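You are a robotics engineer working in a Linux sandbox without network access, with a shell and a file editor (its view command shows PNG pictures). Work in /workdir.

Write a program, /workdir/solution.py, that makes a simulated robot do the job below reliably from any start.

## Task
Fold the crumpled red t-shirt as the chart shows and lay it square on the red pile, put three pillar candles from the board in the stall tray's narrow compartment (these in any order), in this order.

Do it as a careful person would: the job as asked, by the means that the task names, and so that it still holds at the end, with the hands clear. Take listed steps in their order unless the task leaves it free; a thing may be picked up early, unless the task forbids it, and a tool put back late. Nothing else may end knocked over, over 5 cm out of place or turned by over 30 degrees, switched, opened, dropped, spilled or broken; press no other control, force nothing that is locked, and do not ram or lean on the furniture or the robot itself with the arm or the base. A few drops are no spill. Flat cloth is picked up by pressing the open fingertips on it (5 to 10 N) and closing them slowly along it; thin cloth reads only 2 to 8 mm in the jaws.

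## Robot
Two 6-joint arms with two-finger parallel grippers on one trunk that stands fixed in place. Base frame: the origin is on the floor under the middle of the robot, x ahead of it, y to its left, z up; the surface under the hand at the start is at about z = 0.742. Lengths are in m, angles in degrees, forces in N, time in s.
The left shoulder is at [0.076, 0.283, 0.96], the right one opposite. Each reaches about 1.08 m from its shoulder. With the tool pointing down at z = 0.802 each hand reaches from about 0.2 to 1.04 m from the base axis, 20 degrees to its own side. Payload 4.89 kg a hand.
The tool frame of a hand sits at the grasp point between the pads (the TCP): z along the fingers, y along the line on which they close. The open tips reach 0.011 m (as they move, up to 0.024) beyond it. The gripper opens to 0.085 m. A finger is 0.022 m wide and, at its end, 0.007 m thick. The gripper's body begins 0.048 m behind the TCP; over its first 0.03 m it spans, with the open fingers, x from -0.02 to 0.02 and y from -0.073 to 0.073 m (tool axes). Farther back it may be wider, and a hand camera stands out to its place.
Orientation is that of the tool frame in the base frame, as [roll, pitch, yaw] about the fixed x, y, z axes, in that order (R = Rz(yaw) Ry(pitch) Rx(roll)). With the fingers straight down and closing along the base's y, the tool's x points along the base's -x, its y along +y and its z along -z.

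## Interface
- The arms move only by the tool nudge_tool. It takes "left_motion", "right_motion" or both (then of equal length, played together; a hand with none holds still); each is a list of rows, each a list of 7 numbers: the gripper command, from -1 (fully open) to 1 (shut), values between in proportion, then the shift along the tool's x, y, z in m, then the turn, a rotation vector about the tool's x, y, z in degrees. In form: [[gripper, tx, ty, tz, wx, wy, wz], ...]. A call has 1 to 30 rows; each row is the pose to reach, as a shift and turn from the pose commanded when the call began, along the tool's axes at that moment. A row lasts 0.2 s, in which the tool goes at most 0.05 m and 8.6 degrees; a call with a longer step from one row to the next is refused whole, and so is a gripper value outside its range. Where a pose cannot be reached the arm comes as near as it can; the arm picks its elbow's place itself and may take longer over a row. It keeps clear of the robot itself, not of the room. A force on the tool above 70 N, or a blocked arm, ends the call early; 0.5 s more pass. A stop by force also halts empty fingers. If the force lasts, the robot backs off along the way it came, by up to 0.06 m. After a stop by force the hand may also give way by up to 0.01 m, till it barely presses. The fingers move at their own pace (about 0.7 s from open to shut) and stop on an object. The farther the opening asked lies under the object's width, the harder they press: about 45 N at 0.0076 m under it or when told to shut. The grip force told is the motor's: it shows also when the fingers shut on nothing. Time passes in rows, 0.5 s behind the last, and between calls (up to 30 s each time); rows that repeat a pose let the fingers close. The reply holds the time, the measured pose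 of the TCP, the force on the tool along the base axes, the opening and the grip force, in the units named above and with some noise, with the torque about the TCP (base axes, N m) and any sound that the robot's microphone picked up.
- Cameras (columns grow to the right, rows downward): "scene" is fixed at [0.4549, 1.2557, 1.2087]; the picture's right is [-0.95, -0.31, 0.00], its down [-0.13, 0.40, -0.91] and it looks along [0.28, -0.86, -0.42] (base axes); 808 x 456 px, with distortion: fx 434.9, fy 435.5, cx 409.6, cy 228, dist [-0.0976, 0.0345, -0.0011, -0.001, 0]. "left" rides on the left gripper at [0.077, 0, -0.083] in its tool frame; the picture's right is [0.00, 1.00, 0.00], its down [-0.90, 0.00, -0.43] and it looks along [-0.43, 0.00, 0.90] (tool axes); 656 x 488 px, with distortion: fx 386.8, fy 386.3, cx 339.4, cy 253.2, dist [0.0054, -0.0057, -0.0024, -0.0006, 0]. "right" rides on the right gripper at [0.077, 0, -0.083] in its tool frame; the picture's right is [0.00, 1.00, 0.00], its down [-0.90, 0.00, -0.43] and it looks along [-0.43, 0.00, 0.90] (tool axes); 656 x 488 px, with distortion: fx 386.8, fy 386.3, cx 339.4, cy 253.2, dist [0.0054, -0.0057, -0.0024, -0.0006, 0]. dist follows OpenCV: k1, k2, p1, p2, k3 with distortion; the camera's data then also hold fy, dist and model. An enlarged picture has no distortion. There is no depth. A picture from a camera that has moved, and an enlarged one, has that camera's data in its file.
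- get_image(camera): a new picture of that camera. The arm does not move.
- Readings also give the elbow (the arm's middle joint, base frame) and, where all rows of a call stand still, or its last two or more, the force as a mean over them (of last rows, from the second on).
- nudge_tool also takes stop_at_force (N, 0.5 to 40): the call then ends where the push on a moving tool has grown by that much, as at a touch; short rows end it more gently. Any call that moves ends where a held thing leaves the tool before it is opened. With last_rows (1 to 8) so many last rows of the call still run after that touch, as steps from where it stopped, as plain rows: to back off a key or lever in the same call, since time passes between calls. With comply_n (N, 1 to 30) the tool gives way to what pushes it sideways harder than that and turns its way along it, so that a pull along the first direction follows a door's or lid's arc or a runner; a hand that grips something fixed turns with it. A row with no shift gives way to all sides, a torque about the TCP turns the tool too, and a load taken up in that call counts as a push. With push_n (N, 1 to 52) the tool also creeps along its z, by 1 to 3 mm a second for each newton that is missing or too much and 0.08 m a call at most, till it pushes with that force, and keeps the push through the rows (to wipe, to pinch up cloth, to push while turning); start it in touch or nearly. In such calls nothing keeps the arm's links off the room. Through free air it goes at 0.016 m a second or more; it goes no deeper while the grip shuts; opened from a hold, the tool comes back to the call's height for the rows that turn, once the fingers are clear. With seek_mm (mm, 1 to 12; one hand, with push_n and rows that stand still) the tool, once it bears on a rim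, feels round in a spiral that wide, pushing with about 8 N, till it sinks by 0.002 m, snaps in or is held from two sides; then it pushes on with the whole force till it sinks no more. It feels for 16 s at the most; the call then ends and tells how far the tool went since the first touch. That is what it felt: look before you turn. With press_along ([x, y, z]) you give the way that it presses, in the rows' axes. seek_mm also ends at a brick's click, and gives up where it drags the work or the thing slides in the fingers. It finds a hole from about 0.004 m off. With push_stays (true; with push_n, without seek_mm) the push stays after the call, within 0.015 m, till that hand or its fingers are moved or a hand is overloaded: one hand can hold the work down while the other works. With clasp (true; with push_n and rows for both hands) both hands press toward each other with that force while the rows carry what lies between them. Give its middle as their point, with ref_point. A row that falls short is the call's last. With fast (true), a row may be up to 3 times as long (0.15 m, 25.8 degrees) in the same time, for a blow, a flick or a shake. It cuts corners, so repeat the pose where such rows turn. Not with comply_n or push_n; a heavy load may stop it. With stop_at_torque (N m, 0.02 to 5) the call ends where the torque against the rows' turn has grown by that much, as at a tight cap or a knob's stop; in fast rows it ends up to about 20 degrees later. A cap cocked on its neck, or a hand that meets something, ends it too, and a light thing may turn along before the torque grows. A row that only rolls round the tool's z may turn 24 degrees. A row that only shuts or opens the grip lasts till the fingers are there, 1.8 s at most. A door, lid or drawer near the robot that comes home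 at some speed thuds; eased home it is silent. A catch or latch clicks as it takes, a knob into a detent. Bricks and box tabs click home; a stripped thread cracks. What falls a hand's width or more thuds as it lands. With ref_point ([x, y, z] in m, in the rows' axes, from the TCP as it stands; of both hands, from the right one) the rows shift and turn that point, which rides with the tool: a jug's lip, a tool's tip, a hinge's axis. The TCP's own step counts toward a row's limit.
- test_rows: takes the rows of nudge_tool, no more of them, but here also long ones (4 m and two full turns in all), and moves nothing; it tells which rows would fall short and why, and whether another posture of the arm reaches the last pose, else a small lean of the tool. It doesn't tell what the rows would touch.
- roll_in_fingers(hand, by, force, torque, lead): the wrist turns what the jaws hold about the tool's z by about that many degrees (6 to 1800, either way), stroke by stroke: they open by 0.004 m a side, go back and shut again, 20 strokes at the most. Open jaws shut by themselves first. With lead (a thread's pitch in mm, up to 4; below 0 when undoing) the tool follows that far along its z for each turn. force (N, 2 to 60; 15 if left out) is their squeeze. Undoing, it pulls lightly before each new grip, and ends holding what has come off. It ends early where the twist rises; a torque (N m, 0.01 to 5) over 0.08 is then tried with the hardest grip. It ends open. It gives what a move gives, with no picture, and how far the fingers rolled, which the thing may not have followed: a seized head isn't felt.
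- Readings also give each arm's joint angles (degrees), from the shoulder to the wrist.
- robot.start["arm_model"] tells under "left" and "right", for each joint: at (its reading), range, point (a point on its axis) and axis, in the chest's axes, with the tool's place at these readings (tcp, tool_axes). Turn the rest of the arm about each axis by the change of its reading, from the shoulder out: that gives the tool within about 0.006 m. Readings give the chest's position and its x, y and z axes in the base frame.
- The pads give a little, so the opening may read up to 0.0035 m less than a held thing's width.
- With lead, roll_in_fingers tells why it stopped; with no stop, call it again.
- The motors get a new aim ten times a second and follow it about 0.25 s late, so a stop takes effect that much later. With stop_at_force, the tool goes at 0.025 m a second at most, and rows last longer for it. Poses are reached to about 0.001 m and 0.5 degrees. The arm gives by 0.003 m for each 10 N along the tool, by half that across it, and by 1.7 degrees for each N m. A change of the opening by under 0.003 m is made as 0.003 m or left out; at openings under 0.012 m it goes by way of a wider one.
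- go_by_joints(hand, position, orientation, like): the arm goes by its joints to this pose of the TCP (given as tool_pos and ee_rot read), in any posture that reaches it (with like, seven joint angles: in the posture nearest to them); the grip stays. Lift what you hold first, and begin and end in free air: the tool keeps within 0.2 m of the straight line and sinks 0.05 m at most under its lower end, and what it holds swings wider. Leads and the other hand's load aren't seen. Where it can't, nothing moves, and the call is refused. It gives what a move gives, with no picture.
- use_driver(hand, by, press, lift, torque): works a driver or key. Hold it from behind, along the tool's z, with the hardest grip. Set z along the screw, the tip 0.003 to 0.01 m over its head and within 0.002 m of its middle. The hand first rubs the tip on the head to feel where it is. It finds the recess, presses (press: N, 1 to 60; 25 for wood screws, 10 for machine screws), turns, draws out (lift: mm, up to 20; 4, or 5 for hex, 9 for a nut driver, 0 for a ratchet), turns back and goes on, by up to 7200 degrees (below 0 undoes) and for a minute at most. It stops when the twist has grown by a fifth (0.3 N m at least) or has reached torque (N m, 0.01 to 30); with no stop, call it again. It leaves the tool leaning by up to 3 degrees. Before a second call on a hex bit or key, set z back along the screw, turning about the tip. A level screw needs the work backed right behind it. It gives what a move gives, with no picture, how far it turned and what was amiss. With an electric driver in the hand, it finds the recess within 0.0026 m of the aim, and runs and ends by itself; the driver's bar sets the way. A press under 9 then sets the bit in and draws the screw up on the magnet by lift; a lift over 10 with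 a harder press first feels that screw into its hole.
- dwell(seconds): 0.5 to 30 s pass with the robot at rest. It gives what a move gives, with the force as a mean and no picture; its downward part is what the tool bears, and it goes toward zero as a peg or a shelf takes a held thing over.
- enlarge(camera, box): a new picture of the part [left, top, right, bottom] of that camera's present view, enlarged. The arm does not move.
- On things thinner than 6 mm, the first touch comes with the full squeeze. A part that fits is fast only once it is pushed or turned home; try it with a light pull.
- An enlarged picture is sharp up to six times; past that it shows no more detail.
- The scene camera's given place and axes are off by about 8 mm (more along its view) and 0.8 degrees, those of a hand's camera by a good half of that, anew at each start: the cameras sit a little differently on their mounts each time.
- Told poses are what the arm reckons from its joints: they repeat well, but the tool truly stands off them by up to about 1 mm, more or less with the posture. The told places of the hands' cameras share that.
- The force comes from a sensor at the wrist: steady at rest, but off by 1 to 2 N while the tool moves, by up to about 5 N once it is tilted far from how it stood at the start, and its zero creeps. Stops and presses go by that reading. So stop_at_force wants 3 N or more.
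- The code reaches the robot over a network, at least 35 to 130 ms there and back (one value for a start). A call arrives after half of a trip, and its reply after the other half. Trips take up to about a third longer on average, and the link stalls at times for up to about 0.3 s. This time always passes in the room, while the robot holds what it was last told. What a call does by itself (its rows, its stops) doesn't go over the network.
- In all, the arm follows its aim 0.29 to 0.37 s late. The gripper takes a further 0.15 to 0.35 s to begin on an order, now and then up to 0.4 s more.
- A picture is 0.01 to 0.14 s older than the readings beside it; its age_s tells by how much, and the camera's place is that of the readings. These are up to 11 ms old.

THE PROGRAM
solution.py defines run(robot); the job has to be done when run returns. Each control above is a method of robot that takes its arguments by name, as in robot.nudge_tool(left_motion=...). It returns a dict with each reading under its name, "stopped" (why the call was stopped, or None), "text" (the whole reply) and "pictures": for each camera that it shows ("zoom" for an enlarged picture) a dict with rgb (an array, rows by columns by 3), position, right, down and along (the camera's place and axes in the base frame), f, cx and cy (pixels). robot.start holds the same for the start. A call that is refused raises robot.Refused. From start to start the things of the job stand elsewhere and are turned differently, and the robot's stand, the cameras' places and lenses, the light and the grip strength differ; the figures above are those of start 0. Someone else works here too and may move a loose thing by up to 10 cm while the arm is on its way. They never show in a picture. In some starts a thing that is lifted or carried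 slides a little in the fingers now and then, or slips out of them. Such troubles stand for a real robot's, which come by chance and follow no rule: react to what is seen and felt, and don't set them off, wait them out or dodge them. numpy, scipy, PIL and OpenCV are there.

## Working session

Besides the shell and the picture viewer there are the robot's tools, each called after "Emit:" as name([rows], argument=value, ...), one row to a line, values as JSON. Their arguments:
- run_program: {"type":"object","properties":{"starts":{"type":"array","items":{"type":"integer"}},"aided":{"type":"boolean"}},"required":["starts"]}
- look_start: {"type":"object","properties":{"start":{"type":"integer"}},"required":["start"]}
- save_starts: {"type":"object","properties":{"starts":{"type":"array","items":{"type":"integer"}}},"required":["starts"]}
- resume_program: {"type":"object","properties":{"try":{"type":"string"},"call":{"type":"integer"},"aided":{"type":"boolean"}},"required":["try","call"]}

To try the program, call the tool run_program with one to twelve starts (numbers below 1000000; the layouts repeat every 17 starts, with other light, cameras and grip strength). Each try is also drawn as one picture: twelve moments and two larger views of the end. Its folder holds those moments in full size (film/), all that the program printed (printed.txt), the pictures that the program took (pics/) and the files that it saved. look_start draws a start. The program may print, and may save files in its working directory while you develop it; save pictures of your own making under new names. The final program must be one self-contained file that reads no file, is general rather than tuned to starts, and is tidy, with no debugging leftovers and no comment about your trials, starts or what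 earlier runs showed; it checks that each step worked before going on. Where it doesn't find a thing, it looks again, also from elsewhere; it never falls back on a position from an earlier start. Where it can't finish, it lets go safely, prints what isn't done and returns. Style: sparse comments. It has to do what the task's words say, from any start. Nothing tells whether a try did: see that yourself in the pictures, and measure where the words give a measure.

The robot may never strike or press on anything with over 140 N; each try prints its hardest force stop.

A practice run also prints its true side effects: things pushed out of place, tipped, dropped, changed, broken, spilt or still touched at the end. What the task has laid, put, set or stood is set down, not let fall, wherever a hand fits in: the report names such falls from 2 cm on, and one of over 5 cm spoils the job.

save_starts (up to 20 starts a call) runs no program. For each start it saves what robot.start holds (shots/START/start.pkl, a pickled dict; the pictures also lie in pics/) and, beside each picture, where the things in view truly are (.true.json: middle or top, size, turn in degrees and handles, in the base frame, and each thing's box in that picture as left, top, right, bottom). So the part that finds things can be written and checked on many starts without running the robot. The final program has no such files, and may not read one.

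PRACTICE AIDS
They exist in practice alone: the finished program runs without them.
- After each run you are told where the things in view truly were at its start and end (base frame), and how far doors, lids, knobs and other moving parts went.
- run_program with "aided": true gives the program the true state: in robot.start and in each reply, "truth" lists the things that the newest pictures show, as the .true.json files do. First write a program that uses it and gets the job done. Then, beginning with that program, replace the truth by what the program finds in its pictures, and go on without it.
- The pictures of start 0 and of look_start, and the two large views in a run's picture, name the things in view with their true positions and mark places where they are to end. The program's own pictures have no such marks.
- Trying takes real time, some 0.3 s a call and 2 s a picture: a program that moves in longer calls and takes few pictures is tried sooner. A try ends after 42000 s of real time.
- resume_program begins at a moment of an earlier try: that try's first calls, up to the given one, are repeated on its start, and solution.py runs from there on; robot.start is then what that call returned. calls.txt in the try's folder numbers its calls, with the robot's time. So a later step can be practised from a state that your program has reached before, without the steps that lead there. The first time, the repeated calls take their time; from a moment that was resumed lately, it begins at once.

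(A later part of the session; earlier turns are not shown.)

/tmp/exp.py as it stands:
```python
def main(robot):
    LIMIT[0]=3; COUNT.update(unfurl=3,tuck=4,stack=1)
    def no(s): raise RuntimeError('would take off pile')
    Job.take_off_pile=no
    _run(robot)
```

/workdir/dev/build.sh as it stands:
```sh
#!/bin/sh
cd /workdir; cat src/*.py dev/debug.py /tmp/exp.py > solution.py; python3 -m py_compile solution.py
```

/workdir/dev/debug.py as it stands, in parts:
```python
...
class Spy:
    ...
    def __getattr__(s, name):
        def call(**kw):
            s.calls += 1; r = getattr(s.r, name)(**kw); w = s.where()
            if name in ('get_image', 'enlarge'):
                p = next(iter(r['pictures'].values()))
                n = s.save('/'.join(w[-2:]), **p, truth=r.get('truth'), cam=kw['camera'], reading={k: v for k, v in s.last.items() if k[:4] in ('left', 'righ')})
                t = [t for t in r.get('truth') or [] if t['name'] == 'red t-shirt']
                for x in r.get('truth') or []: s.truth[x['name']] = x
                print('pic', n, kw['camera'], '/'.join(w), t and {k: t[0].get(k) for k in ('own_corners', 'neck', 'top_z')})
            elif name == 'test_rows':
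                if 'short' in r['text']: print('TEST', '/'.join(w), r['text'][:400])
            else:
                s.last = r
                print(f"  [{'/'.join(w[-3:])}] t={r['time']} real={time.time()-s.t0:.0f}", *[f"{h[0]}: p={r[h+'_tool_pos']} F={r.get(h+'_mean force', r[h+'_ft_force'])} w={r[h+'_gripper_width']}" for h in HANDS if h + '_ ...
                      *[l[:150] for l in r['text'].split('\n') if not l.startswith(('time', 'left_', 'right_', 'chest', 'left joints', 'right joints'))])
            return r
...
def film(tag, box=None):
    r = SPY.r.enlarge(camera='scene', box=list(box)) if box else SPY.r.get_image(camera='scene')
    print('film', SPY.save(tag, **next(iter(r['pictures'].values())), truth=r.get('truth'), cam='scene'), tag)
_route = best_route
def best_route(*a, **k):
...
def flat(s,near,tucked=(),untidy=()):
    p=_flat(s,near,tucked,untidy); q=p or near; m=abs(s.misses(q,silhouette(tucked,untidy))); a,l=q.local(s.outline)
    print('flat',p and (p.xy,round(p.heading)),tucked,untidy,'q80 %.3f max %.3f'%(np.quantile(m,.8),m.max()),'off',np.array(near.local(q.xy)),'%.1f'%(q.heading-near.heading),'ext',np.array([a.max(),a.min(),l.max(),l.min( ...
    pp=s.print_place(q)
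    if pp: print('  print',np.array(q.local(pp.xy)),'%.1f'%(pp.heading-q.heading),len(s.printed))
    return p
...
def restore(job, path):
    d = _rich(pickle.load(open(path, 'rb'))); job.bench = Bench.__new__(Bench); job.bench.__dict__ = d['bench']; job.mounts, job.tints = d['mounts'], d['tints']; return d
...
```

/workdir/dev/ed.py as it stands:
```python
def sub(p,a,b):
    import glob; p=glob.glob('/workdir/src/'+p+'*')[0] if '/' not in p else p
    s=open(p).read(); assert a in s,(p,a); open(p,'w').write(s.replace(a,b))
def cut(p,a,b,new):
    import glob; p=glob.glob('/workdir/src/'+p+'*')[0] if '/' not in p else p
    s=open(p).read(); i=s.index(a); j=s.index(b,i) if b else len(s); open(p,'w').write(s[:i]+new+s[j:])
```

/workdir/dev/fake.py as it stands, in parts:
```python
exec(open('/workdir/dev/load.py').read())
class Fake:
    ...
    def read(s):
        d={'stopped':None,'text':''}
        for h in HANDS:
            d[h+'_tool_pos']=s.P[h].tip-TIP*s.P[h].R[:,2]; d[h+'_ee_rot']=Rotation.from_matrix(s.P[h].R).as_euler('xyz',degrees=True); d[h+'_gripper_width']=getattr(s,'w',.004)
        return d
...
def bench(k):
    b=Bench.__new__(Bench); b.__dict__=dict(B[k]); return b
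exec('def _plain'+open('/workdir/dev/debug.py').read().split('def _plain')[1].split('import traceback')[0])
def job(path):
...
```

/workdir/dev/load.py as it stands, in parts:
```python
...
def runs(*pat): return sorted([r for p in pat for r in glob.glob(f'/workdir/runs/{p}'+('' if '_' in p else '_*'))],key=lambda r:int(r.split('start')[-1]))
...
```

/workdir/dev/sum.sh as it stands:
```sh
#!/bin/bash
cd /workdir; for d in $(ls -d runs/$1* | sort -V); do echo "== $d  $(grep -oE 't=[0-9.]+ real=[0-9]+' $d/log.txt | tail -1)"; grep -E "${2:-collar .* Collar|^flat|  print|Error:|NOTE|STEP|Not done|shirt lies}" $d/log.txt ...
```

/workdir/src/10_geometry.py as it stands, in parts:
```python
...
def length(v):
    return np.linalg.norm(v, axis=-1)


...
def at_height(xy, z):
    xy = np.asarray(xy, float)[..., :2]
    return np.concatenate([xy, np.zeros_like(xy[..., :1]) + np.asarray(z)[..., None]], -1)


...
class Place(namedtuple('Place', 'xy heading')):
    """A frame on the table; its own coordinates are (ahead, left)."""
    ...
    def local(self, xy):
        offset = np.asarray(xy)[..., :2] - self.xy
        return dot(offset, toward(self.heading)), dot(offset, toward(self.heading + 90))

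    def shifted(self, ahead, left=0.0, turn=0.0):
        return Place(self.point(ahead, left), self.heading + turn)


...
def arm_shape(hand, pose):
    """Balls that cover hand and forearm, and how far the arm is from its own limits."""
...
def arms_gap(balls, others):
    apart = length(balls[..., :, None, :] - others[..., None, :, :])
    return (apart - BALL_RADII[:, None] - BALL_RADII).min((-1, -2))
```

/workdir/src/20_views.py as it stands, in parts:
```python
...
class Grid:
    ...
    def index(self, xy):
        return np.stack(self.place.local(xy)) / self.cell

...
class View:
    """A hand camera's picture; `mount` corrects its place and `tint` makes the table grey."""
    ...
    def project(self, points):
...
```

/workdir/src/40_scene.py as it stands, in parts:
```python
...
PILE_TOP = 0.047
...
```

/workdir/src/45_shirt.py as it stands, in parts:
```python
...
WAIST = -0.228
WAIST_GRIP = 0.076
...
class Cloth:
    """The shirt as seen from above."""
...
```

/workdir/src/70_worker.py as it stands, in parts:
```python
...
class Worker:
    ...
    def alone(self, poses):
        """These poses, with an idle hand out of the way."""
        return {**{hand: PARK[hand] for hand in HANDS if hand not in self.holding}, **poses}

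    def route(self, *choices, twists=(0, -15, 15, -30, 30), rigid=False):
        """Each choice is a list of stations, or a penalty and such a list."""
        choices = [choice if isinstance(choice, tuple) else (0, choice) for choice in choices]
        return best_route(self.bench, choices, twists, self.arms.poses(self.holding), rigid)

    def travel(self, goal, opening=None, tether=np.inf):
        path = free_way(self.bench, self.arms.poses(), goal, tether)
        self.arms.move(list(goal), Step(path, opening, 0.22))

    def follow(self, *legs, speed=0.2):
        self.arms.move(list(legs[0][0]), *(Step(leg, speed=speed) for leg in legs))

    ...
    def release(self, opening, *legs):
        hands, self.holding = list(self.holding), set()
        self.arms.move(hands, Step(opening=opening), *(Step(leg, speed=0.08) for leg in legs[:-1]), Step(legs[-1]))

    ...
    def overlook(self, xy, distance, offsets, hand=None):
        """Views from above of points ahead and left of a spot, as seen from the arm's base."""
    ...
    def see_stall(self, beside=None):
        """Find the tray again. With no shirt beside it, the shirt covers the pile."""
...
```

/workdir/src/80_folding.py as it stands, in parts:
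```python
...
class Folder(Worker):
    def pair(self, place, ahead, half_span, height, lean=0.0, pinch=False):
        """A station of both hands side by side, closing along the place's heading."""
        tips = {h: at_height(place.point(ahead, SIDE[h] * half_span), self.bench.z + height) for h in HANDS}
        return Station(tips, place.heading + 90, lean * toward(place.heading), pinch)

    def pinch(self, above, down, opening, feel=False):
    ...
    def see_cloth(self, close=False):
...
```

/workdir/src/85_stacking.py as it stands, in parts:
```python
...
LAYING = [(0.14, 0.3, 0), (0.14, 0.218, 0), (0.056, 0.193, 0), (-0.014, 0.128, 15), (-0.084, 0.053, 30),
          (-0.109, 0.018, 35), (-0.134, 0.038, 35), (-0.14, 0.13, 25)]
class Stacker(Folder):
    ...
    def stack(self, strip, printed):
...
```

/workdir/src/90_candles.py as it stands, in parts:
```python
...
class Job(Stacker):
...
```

```bash
cd /workdir && cat > /tmp/t4.py <<'E'
exec(open('/workdir/dev/fake.py').read())
import traceback
PL=pickle.load(open('/tmp/plans2.pkl','rb')); WAIST_GRIP=float(sys.argv[1])
_r=best_route
def best_route(*a):
    L=_r(*a)
    if len(L[0][0])==2: print(k,'gap %.3f'%min(arms_gap(*(arm_shape(h,l[-1][h])[0] for h in HANDS)) for l in L),*[[int(np.degrees(np.arccos(min(1,-l[-1][h].R[2,2])))+.5) for l in (L[1],L[5],L[7],L[10])] for h in HANDS])
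    return L
for k in map(int,sys.argv[2:] or B):
    b=bench(k); f=Job(Fake()); f.bench=b; f.look=lambda h:None; f.robot.w=.006
    L,L2,s,H=PL[k]; f.see_stall=lambda beside=None: f.overlook(b.stall.tray.xy,.56,[(0,0)]); f.see_packet=lambda e,*a: e
    try: f.stack(s,s.shifted(-.16))
    except (Setback,AssertionError) as e: print(k,'   FAIL',e,[(x.name,x.lineno) for x in traceback.extract_tb(e.__traceback__)])
E
(python3 /tmp/t4.py .055 > /tmp/o3.txt 2>&1 &  python3 /tmp/t4.py .076 > /tmp/o1.txt 2>&1; wait); paste <(grep -v SLACK /tmp/o3.txt | cut -c1-150) <(grep -v SLACK /tmp/o1.txt)
python3 - <<'E'
exec(open('/workdir/dev/ed.py').read())
sub('/workdir/dev/debug.py',"_route = best_route","""def shot(tag, xyz, r=.22):
    global SCENE
    if 'SCENE' not in globals(): SCENE = View(SPY.r.get_image(camera='scene')['pictures']['scene'])
    u, v = SCENE.project(np.array(xyz)); d = min(220, 435 * r / length(xyz - SCENE.eye)); u, v = np.clip(u, d, 807 - d), np.clip(v, d, 455 - d)
    film(tag, [int(u - d), int(v - d), int(u + d), int(v + d)])
_route = best_route""")
E
```

```text
0 gap 0.046 [0, 0, 0, 30] [20, 22, 22, 36]	0 gap 0.054 [0, 0, 0, 30] [20, 10, 10, 22]
0 gap 0.047 [0, 0, 0, 32] [20, 40, 30, 42]	0 gap 0.047 [0, 10, 10, 30] [10, 51, 32, 50]
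1 gap 0.047 [0, 0, 0, 20] [20, 28, 28, 45]	1 gap 0.050 [0, 0, 0, 20] [0, 50, 28, 41]
2 gap 0.046 [10, 30, 20, 40] [10, 28, 22, 36]	2 gap 0.075 [10, 30, 20, 40] [0, 28, 22, 41]
3 gap 0.047 [0, 0, 10, 10] [20, 32, 22, 45]	3 gap 0.054 [0, 0, 0, 20] [0, 50, 28, 45]
4 gap 0.047 [0, 0, 0, 30] [20, 32, 20, 28]	4 gap 0.054 [0, 0, 0, 40] [0, 30, 20, 32]
5 gap 0.047 [0, 36, 22, 41] [20, 41, 30, 36]	5 gap 0.064 [0, 36, 22, 41] [10, 40, 30, 42]
6 gap 0.047 [0, 20, 20, 40] [20, 30, 20, 28]	6 gap 0.049 [0, 22, 20, 41] [0, 30, 20, 41]
7 gap 0.034 [10, 10, 14, 14] [0, 22, 14, 41]	7 gap 0.053 [0, 0, 0, 22] [0, 22, 14, 41]
8 gap 0.047 [0, 0, 10, 10] [20, 22, 22, 45]	8 gap 0.046 [0, 0, 0, 20] [0, 10, 10, 22]
8 gap 0.047 [0, 0, 0, 20] [20, 50, 40, 36]	8 gap 0.048 [0, 0, 0, 20] [10, 50, 40, 28]
9 gap 0.045 [0, 40, 20, 40] [20, 50, 28, 45]	9 gap 0.054 [0, 40, 20, 40] [0, 50, 28, 41]
10 gap 0.047 [0, 30, 20, 40] [20, 32, 32, 42]	10 gap 0.052 [0, 28, 20, 40] [0, 30, 20, 36]
11 gap 0.046 [0, 0, 0, 30] [20, 30, 20, 36]	11 gap 0.048 [0, 0, 0, 30] [0, 30, 10, 32]
12 gap 0.047 [0, 0, 0, 40] [20, 51, 32, 42]	12 gap 0.044 [0, 0, 0, 40] [0, 45, 32, 36]
13 gap 0.034 [10, 10, 14, 14] [0, 28, 22, 41]	13 gap 0.054 [0, 0, 10, 10] [0, 28, 22, 41]
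14 gap 0.044 [10, 32, 22, 41] [10, 42, 28, 36]	14 gap 0.075 [10, 30, 20, 40] [0, 42, 22, 41]
15 gap 0.046 [0, 40, 20, 40] [20, 50, 32, 36]	15 gap 0.054 [0, 40, 20, 40] [0, 50, 28, 41]
16 gap 0.046 [0, 0, 0, 22] [20, 28, 28, 50]	16 gap 0.054 [0, 0, 0, 22] [0, 22, 22, 41]
```

```bash
cd /workdir && cat > /tmp/carry.py <<'E'
def carry(self, start, goal, surface, G=.055, LAY=LAYING, op=.046, sp=.12):
    over = goal.shifted(LAY[0][0])
    stations = [self.pair(start, 0, G, 0.07), self.pair(start, 0, G, 0.004, pinch=True)]
    stations += [self.pair(Place(xy, heading), 0, G, 0.35) for xy, heading in zip(np.linspace(start.xy, over.xy, 3, False), np.linspace(start.heading, over.heading, 3, False))]
    stations += [self.pair(goal, ahead, G, surface + height, lean) for ahead, height, lean in LAY]
    above, down, lift, *lay, clear, up = self.route(stations, twists=(0, -15, 15))
    self.pinch(above, down, op); z=self.bench.z
    self.follow(lift, speed=0.15); shot('hang',at_height(start.xy,z+.22),.18)
    self.follow(*lay[:3], speed=0.15); shot('over',at_height(over.xy,z+.2),.18)
    self.bench.shirt = goal.xy
    self.follow(*lay[3:6], speed=sp); shot('half',at_height(goal.xy,z+.1),.18)
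    self.follow(*lay[6:], speed=sp)
    self.release(0.02, clear, up)
    Cloth([self.see_stall()],self.bench,True); shot('end',at_height(goal.xy,z+.05),.18)
E
cp /tmp/carry.py /tmp/exp.py; cat >> /tmp/exp.py <<'E'
def main(robot):
    job=Job(robot); d=restore(job,'/workdir/runs/055_start128/state77.pkl'); carry(job,*d['args'].values())
E
dev/build.sh
```

```text
(no output)
```

Emit:
resume_program(try="055_start128", call=77)

```text
start 128: the program ran to its end; ended at 253 s after 16 calls; force stops 0; side effects: none; picture: runs/056_start128/film.png
truly, at the start (base frame, m): red t-shirt middle [0.926, -0.652, 0.77], its own corners (two of the hem, then the upper outer ends) [[0.885, -0.722, 0.749], [0.841, -0.555, 0.749], [0.965, -0.594, 0.749], [0.935, -0.675, 0.749]], the middle of its top edge [0.967, -0.592, 0.749], 19% lying open; pillar candle middle [0.564, -0.476, 0.79], turned -170.0 degrees; stall tray's narrow compartment top [0.705, 0.175, 0.75], turned -100.0 degrees; pillar candle middle [0.552, -0.405, 0.79], turned -170.0 degrees; pillar candle middle [0.576, -0.547, 0.79], turned -170.0 degrees; board middle [0.562, -0.466, 0.748], turned -170.0 degrees
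truly, at the end (base frame, m): red t-shirt middle [0.863, 0.143, 0.803], its own corners (two of the hem, then the upper outer ends) [[1.015, 0.224, 0.794], [0.993, 0.108, 0.807], [0.924, 0.149, 0.801], [0.883, 0.121, 0.804]], the middle of its top edge [0.956, 0.121, 0.812], 30% lying open; pillar candle middle [0.564, -0.476, 0.79], turned -170.0 degrees; stall tray's narrow compartment top [0.705, 0.175, 0.75], turned -100.0 degrees; pillar candle middle [0.552, -0.405, 0.79], turned -170.0 degrees; pillar candle middle [0.576, -0.547, 0.79], turned -170.0 degrees; folded red t-shirt middle [0.877, 0.143, 0.781], turned -100.0 degrees
```

```bash
cd /workdir; dev/sum.sh 056 'route|follow|Setback|Error'; ASP=1 python3 dev/sheet.py 056 5 380 ortho hang over$ half end
```

```text
== runs/056_start128  t=252.3 real=472
  route l: yaw -100 leans [10, 10, 22, 22, 30, 40, 30, 20, 30, 40, 40, 40, 30] r: yaw 80 leans [10, 10, 14, 22, 36, 50, 45, 36, 36, 45, 45, 45, 36]
  [carry/pinch/follow] t=226.6 real=21 l: p=[0.781, -0.162, 0.777] F=[-0.5, -0.2, 0.1] w=0.045 r: p=[0.759, -0.278, 0.777] F=[-0.7, -1.1, -0.2] w=0.045
  [main/carry/follow] t=234.6 real=194 l: p=[0.773, -0.159, 1.113] F=[-0.5, -1.1, -1.9] w=0.006 r: p=[0.754, -0.277, 1.114] F=[-0.8, -0.7, -0.2] w=0.004
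  [main/carry/follow] t=239.9 real=293 l: p=[1.006, 0.168, 1.109] F=[0.2, -1.7, -2.5] w=0.005 r: p=[0.982, 0.052, 1.107] F=[-2.3, -1.4, 1.5] w=0.004
  [main/carry/follow] t=243.8 real=375 l: p=[0.859, 0.200, 0.938] F=[-0.3, -1.7, -1.7] w=0.005 r: p=[0.835, 0.083, 0.939] F=[-1.9, -1.1, 1.2] w=0.004
  [main/carry/follow] t=246.0 real=434 l: p=[0.761, 0.218, 0.828] F=[0.6, -2.1, -1.8] w=0.005 r: p=[0.739, 0.102, 0.826] F=[-2.6, -1.5, 1.9] w=0.004
```

View /tmp/a.png

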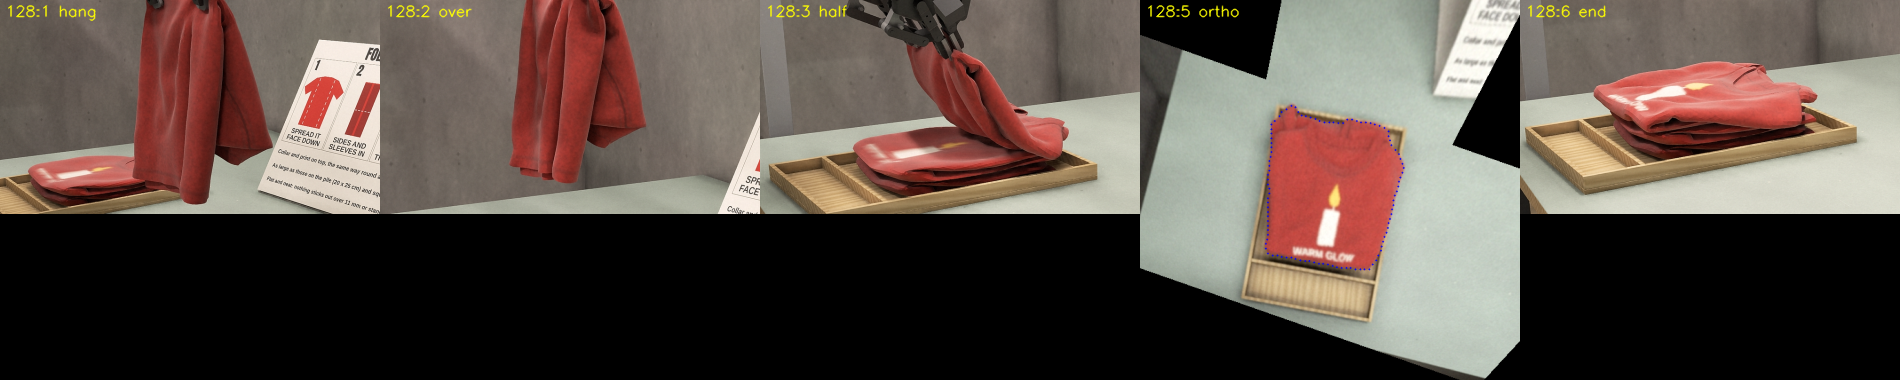

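```bash
cd /workdir && python3 - <<'E'
import pickle,cv2,numpy as np
L=lambda r,n:pickle.load(open(f'/workdir/runs/{r}/p{n:03d}.pkl','rb'))['rgb'][:,:,::-1]
a=[L('056_start128',1)[:,220:640],L('056_start128',3)[:,180:740],L('056_start128',6)[:,100:680]]
b=[cv2.resize(x,(520,520),interpolation=cv2.INTER_CUBIC) for x in (L('055_start128',19)[30:380,100:450],L('055_start128',22)[30:380,90:440],L('056_start128',5)[125:425,125:425])]
cv2.imwrite('/tmp/a.png',np.vstack([np.hstack(a),np.hstack(b)]))
E
```

```text
(no output)
```

View /tmp/a.png

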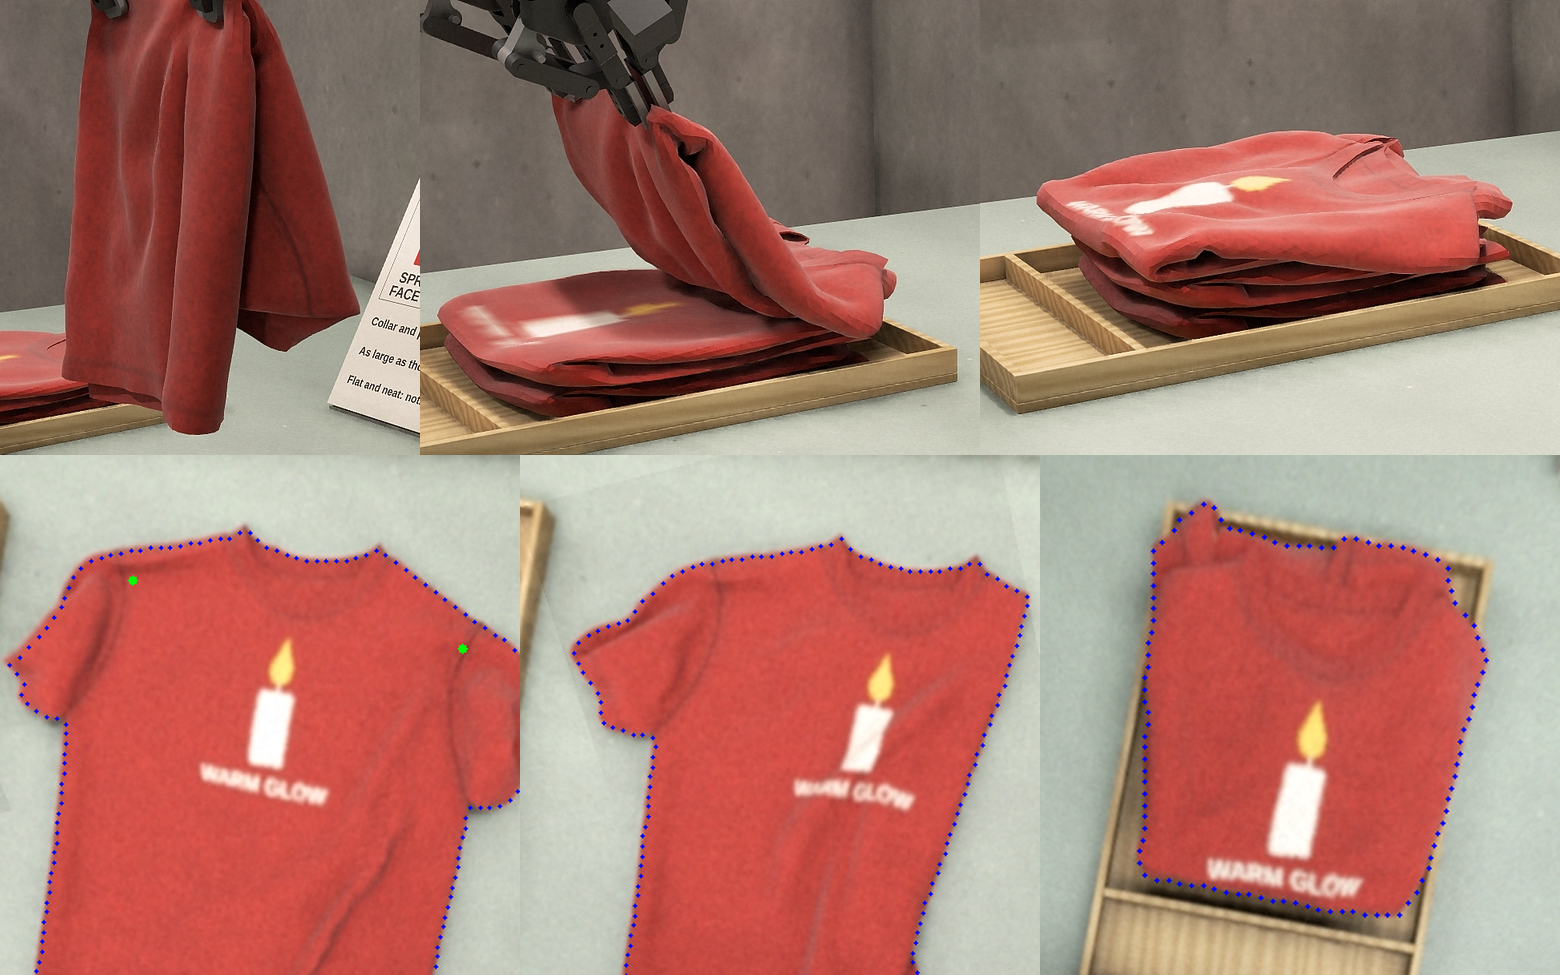

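```bash
cd /workdir && sed -i "s/; shot('hang'.*//; s/; shot('over'.*//; s/; shot('half'.*//; s/lay\[3:6\]/lay[3:]/; /lay\[6:\]/d" /tmp/carry.py && cat >> /tmp/carry.py <<'E'
def pat(self, pile, inner=.098):
    st=[self.pair(pile,.055,half,PILE_TOP+h) for half,h in ((.15,.06),(.15,0),(.12,0),(inner,.003),(.13,.003),(.13,.1))]
    above,down,*push,up=self.route(st,twists=[0])
    self.travel(self.alone(above[-1]),.05); self.follow(down); self.follow(*push[:2],speed=.04); shot('pat',at_height(pile.xy,self.bench.z+.05),.18)
    self.follow(push[2],up,speed=.1)
    Cloth([self.see_stall()],self.bench,True); shot('end',at_height(pile.xy,self.bench.z+.05),.18)
E
cp /tmp/carry.py /tmp/exp.py; cat >> /tmp/exp.py <<'E'
def main(robot):
    job=Job(robot); d=restore(job,'/workdir/runs/055_start128/state77.pkl'); a,b,c=d['args'].values(); carry(job,a.shifted(-.011),b.shifted(-.005),c,G=.048); pat(job,b)
E
dev/build.sh
```

```text
(no output)
```

Emit:
resume_program(try="055_start128", call=77)

```text
start 128: the program ran to its end; ended at 264 s after 20 calls; force stops 0; side effects: none; picture: runs/057_start128/film.png
truly, at the start (base frame, m): red t-shirt middle [0.926, -0.652, 0.77], its own corners (two of the hem, then the upper outer ends) [[0.885, -0.722, 0.749], [0.841, -0.555, 0.749], [0.965, -0.594, 0.749], [0.935, -0.675, 0.749]], the middle of its top edge [0.967, -0.592, 0.749], 19% lying open; pillar candle middle [0.564, -0.476, 0.79], turned -170.0 degrees; stall tray's narrow compartment top [0.705, 0.175, 0.75], turned -100.0 degrees; pillar candle middle [0.552, -0.405, 0.79], turned -170.0 degrees; pillar candle middle [0.576, -0.547, 0.79], turned -170.0 degrees; board middle [0.562, -0.466, 0.748], turned -170.0 degrees
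truly, at the end (base frame, m): red t-shirt middle [0.857, 0.14, 0.806], its own corners (two of the hem, then the upper outer ends) [[1.003, 0.212, 0.8], [0.977, 0.103, 0.813], [0.907, 0.156, 0.798], [0.89, 0.126, 0.808]], the middle of its top edge [0.963, 0.107, 0.815], 27% lying open; pillar candle middle [0.564, -0.476, 0.79], turned -170.0 degrees; stall tray's narrow compartment top [0.705, 0.175, 0.75], turned -100.0 degrees; pillar candle middle [0.552, -0.405, 0.79], turned -170.0 degrees; pillar candle middle [0.576, -0.547, 0.79], turned -170.0 degrees; folded red t-shirt middle [0.875, 0.136, 0.781], turned -101.0 degrees
```

```bash
cd /workdir; dev/sum.sh 057 'route|pat/follow|Setback|Error'; cat > dev/packets.py <<'E'
import pickle,cv2,numpy as np,glob,sys
ims=[]
for r in sys.argv[1:]:
  for f in sorted(glob.glob(f'/workdir/runs/{r}*/p[0-9]*.pkl')):
    p=pickle.load(open(f,'rb')); im=p['rgb'][:,:,::-1]
    if p['tag']=='ortho': ims.append(cv2.resize(im[125:425,125:425],(360,360),interpolation=cv2.INTER_CUBIC))
    elif p.get('cam')=='scene': ims.append(cv2.resize(im[:,120:680],(400,360),interpolation=cv2.INTER_AREA))
cv2.imwrite('/tmp/a.png',np.hstack(ims))
E
python3 dev/packets.py 057
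```

```text
== runs/057_start128  t=264.0 real=530
  route l: yaw -100 leans [10, 10, 22, 22, 30, 40, 30, 20, 30, 40, 40, 40, 30] r: yaw 80 leans [20, 20, 20, 32, 45, 58, 54, 41, 36, 42, 42, 42, 36]
  route l: yaw -101 leans [10, 10, 10, 10, 10, 10] r: yaw -102 leans [14, 14, 14, 14, 14, 14]
  [main/pat/follow] t=255.5 real=471 l: p=[0.953, 0.278, 0.814] F=[-0.3, -0.4, 0.2] w=0.050 r: p=[0.893, -0.019, 0.813] F=[-0.8, -1.8, 0.8] w=0.050
  [main/pat/follow] t=257.6 real=501 l: p=[0.941, 0.226, 0.818] F=[0.2, -0.1, -0.7] w=0.050 r: p=[0.903, 0.029, 0.818] F=[-1.1, -1.9, 0.4] w=0.050
  [main/pat/follow] t=259.7 real=527 l: p=[0.948, 0.257, 0.915] F=[0.1, -0.6, -0.8] w=0.050 r: p=[0.897, -0.001, 0.914] F=[-0.6, -1.7, 0.3] w=0.050
```

View /tmp/a.png

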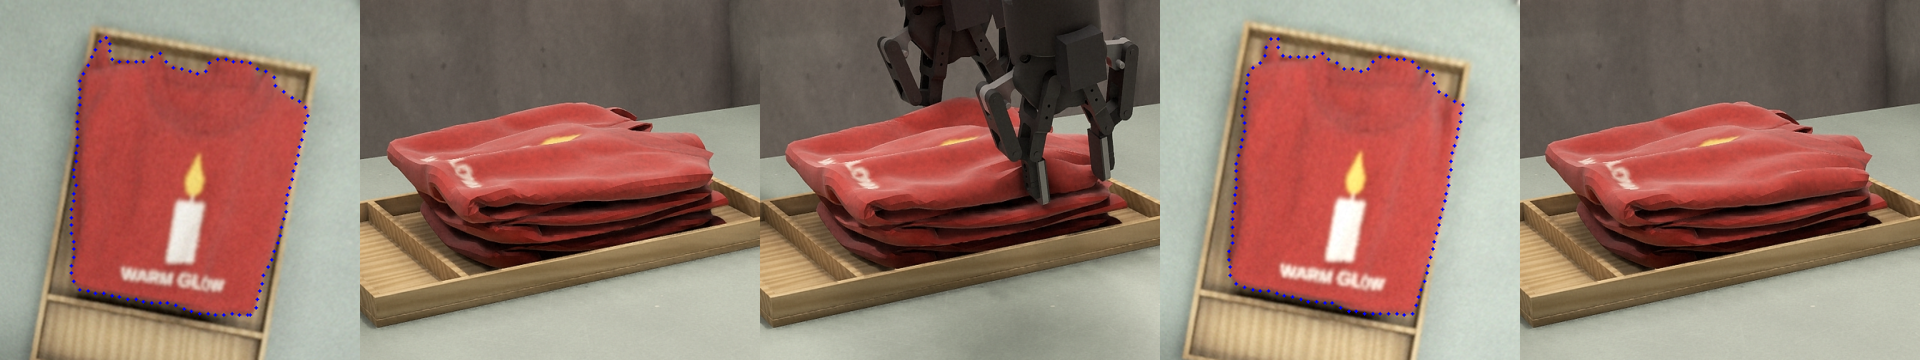

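```bash
cd /workdir && cat > dev/corners.py <<'E'
exec(open('/workdir/dev/load.py').read())
for run in runs(*sys.argv[1:]):
    L=open(run+'/log.txt').read().split('\n'); last=None
    for l in L:
        if l.startswith('pic') and 'own_corners' in l: last=eval(l[l.index('{'):])
        m=re.match(r'flat .*?array\(\[\s*([-\d.]+)\s*,\s*([-\d.]+)\s*\]\), (?:heading=np.float64\()?([-\d.]+)',l)
        if m and last:
            p=Place(np.array([float(m[1]),float(m[2])]),float(m[3])); c=np.array(last['own_corners'])
            print(run[-12:],l[m.end():m.end()+14],*['(%d,%d)'%(1000*a,1000*b) for a,b in zip(*p.local(c))],'top %d'%(1000*(last['top_z']-c[:,2].min())))
E
python3 dev/corners.py 044 045 049 050; python3 - <<'E'
import json,glob
t=json.load(open(glob.glob('/workdir/shots/0/pics/*scene*true.json')[0])); t=t if isinstance(t,list) else list(t.values())[0]
print([x for x in t if 'shirt' in x['name']])
E
cat > /tmp/exp.py <<'E'
def main(robot):
    job=Job(robot); d=restore(job,'/workdir/runs/055_start128/state77.pkl'); a,b,c=d['args'].values(); job.see_cloth().flat(a.shifted(-WAIST),[1,-1]); shot('s',at_height(a.xy,job.bench.z),.2); job.see_stall(); print(robot.truth)
E
dev/build.sh
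```

```text
s/044_start1 )) q80 0.004 f (-442,171) (-134,141) (-107,-237) (-124,261) top 37
s/044_start1 )) q80 0.007 f (-169,135) (-466,143) (-116,268) (-169,-214) top 27
s/044_start1 )) q80 0.009 f (-265,-89) (-444,-122) (-105,-272) (-154,244) top 39
s/044_start1 )) q80 0.012 f (-466,138) (-475,-173) (-153,-223) (-156,216) top 34
s/044_start1 )) q80 0.011 f (-477,70) (-473,-175) (-114,-246) (-107,-64) top 22
s/044_start1 )) q80 0.010 f (-480,68) (-477,-19) (-99,38) (-114,-62) top 24Traceback (most recent call last):
  File "<stdin>", line 3, in <module>
TypeError: 'float' object is not iterable
```

Emit:
resume_program(try="055_start128", call=77, aided=true)

```text
start 128: the program ran to its end; ended at 226 s after 8 calls; force stops 0; side effects: none; picture: runs/058_start128/film.png
truly, at the start (base frame, m): red t-shirt middle [0.926, -0.652, 0.77], its own corners (two of the hem, then the upper outer ends) [[0.885, -0.722, 0.749], [0.841, -0.555, 0.749], [0.965, -0.594, 0.749], [0.935, -0.675, 0.749]], the middle of its top edge [0.967, -0.592, 0.749], 19% lying open; pillar candle middle [0.564, -0.476, 0.79], turned -170.0 degrees; stall tray's narrow compartment top [0.705, 0.175, 0.75], turned -100.0 degrees; pillar candle middle [0.552, -0.405, 0.79], turned -170.0 degrees; pillar candle middle [0.576, -0.547, 0.79], turned -170.0 degrees; board middle [0.562, -0.466, 0.748], turned -170.0 degrees
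truly, at the end (base frame, m): red t-shirt middle [0.767, -0.22, 0.751], its own corners (two of the hem, then the upper outer ends) [[0.544, -0.119, 0.722], [0.523, -0.19, 0.744], [0.907, -0.192, 0.745], [0.867, -0.259, 0.751]], the middle of its top edge [0.976, -0.256, 0.745], 51% lying open; pillar candle middle [0.564, -0.476, 0.79], turned -170.0 degrees; stall tray's narrow compartment top [0.705, 0.175, 0.75], turned -100.0 degrees; pillar candle middle [0.552, -0.405, 0.79], turned -170.0 degrees; pillar candle middle [0.576, -0.547, 0.79], turned -170.0 degrees; folded red t-shirt middle [0.877, 0.143, 0.781], turned -100.0 degrees
```

```bash
cd /workdir; python3 dev/corners.py 058; tail -1 runs/058_start128/log.txt | cut -c1-1200; python3 - <<'E'
import pickle,cv2
cv2.imwrite('/tmp/a.png',pickle.load(open('/workdir/runs/058_start128/p004.pkl','rb'))['rgb'][120:340,:,::-1])
E
```

```text
058_start128 ) [1, -1] () q (-469,54) (-476,-19) (-98,52) (-125,-21) top 52
{'red t-shirt': {'name': 'red t-shirt', 'centre': [0.767, -0.22, 0.751], 'corners': [[0.542, -0.076, 0.739], [0.507, -0.272, 0.75], [0.958, -0.353, 0.758], [0.982, -0.162, 0.75]], 'top_z': 0.774, 'own_corners': [[0.544, -0.119, 0.722], [0.523, -0.19, 0.744], [0.907, -0.192, 0.745], [0.867, -0.259, 0.751]], 'lies_open': 0.51, 'neck': [0.976, -0.256, 0.745]}, 'pillar candle': {'name': 'pillar candle', 'centre': [0.576, -0.547, 0.79], 'size': [0.047, 0.047, 0.075], 'yaw': -170.0, 'tilt': 0, 'foot_top_z': [0.753, 0.828]}, "stall tray's narrow compartment": {'name': "stall tray's narrow compartment", 'top': [0.705, 0.175, 0.75], 'size': [0.232, 0.064], 'yaw': -100.0}, 'folded red t-shirt': {'name': 'folded red t-shirt', 'centre': [0.877, 0.143, 0.781], 'size': [0.215, 0.244, 0.021], 'yaw': -100.0, 'tilt':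 0, 'foot_top_z': [0.77, 0.791]}}
```

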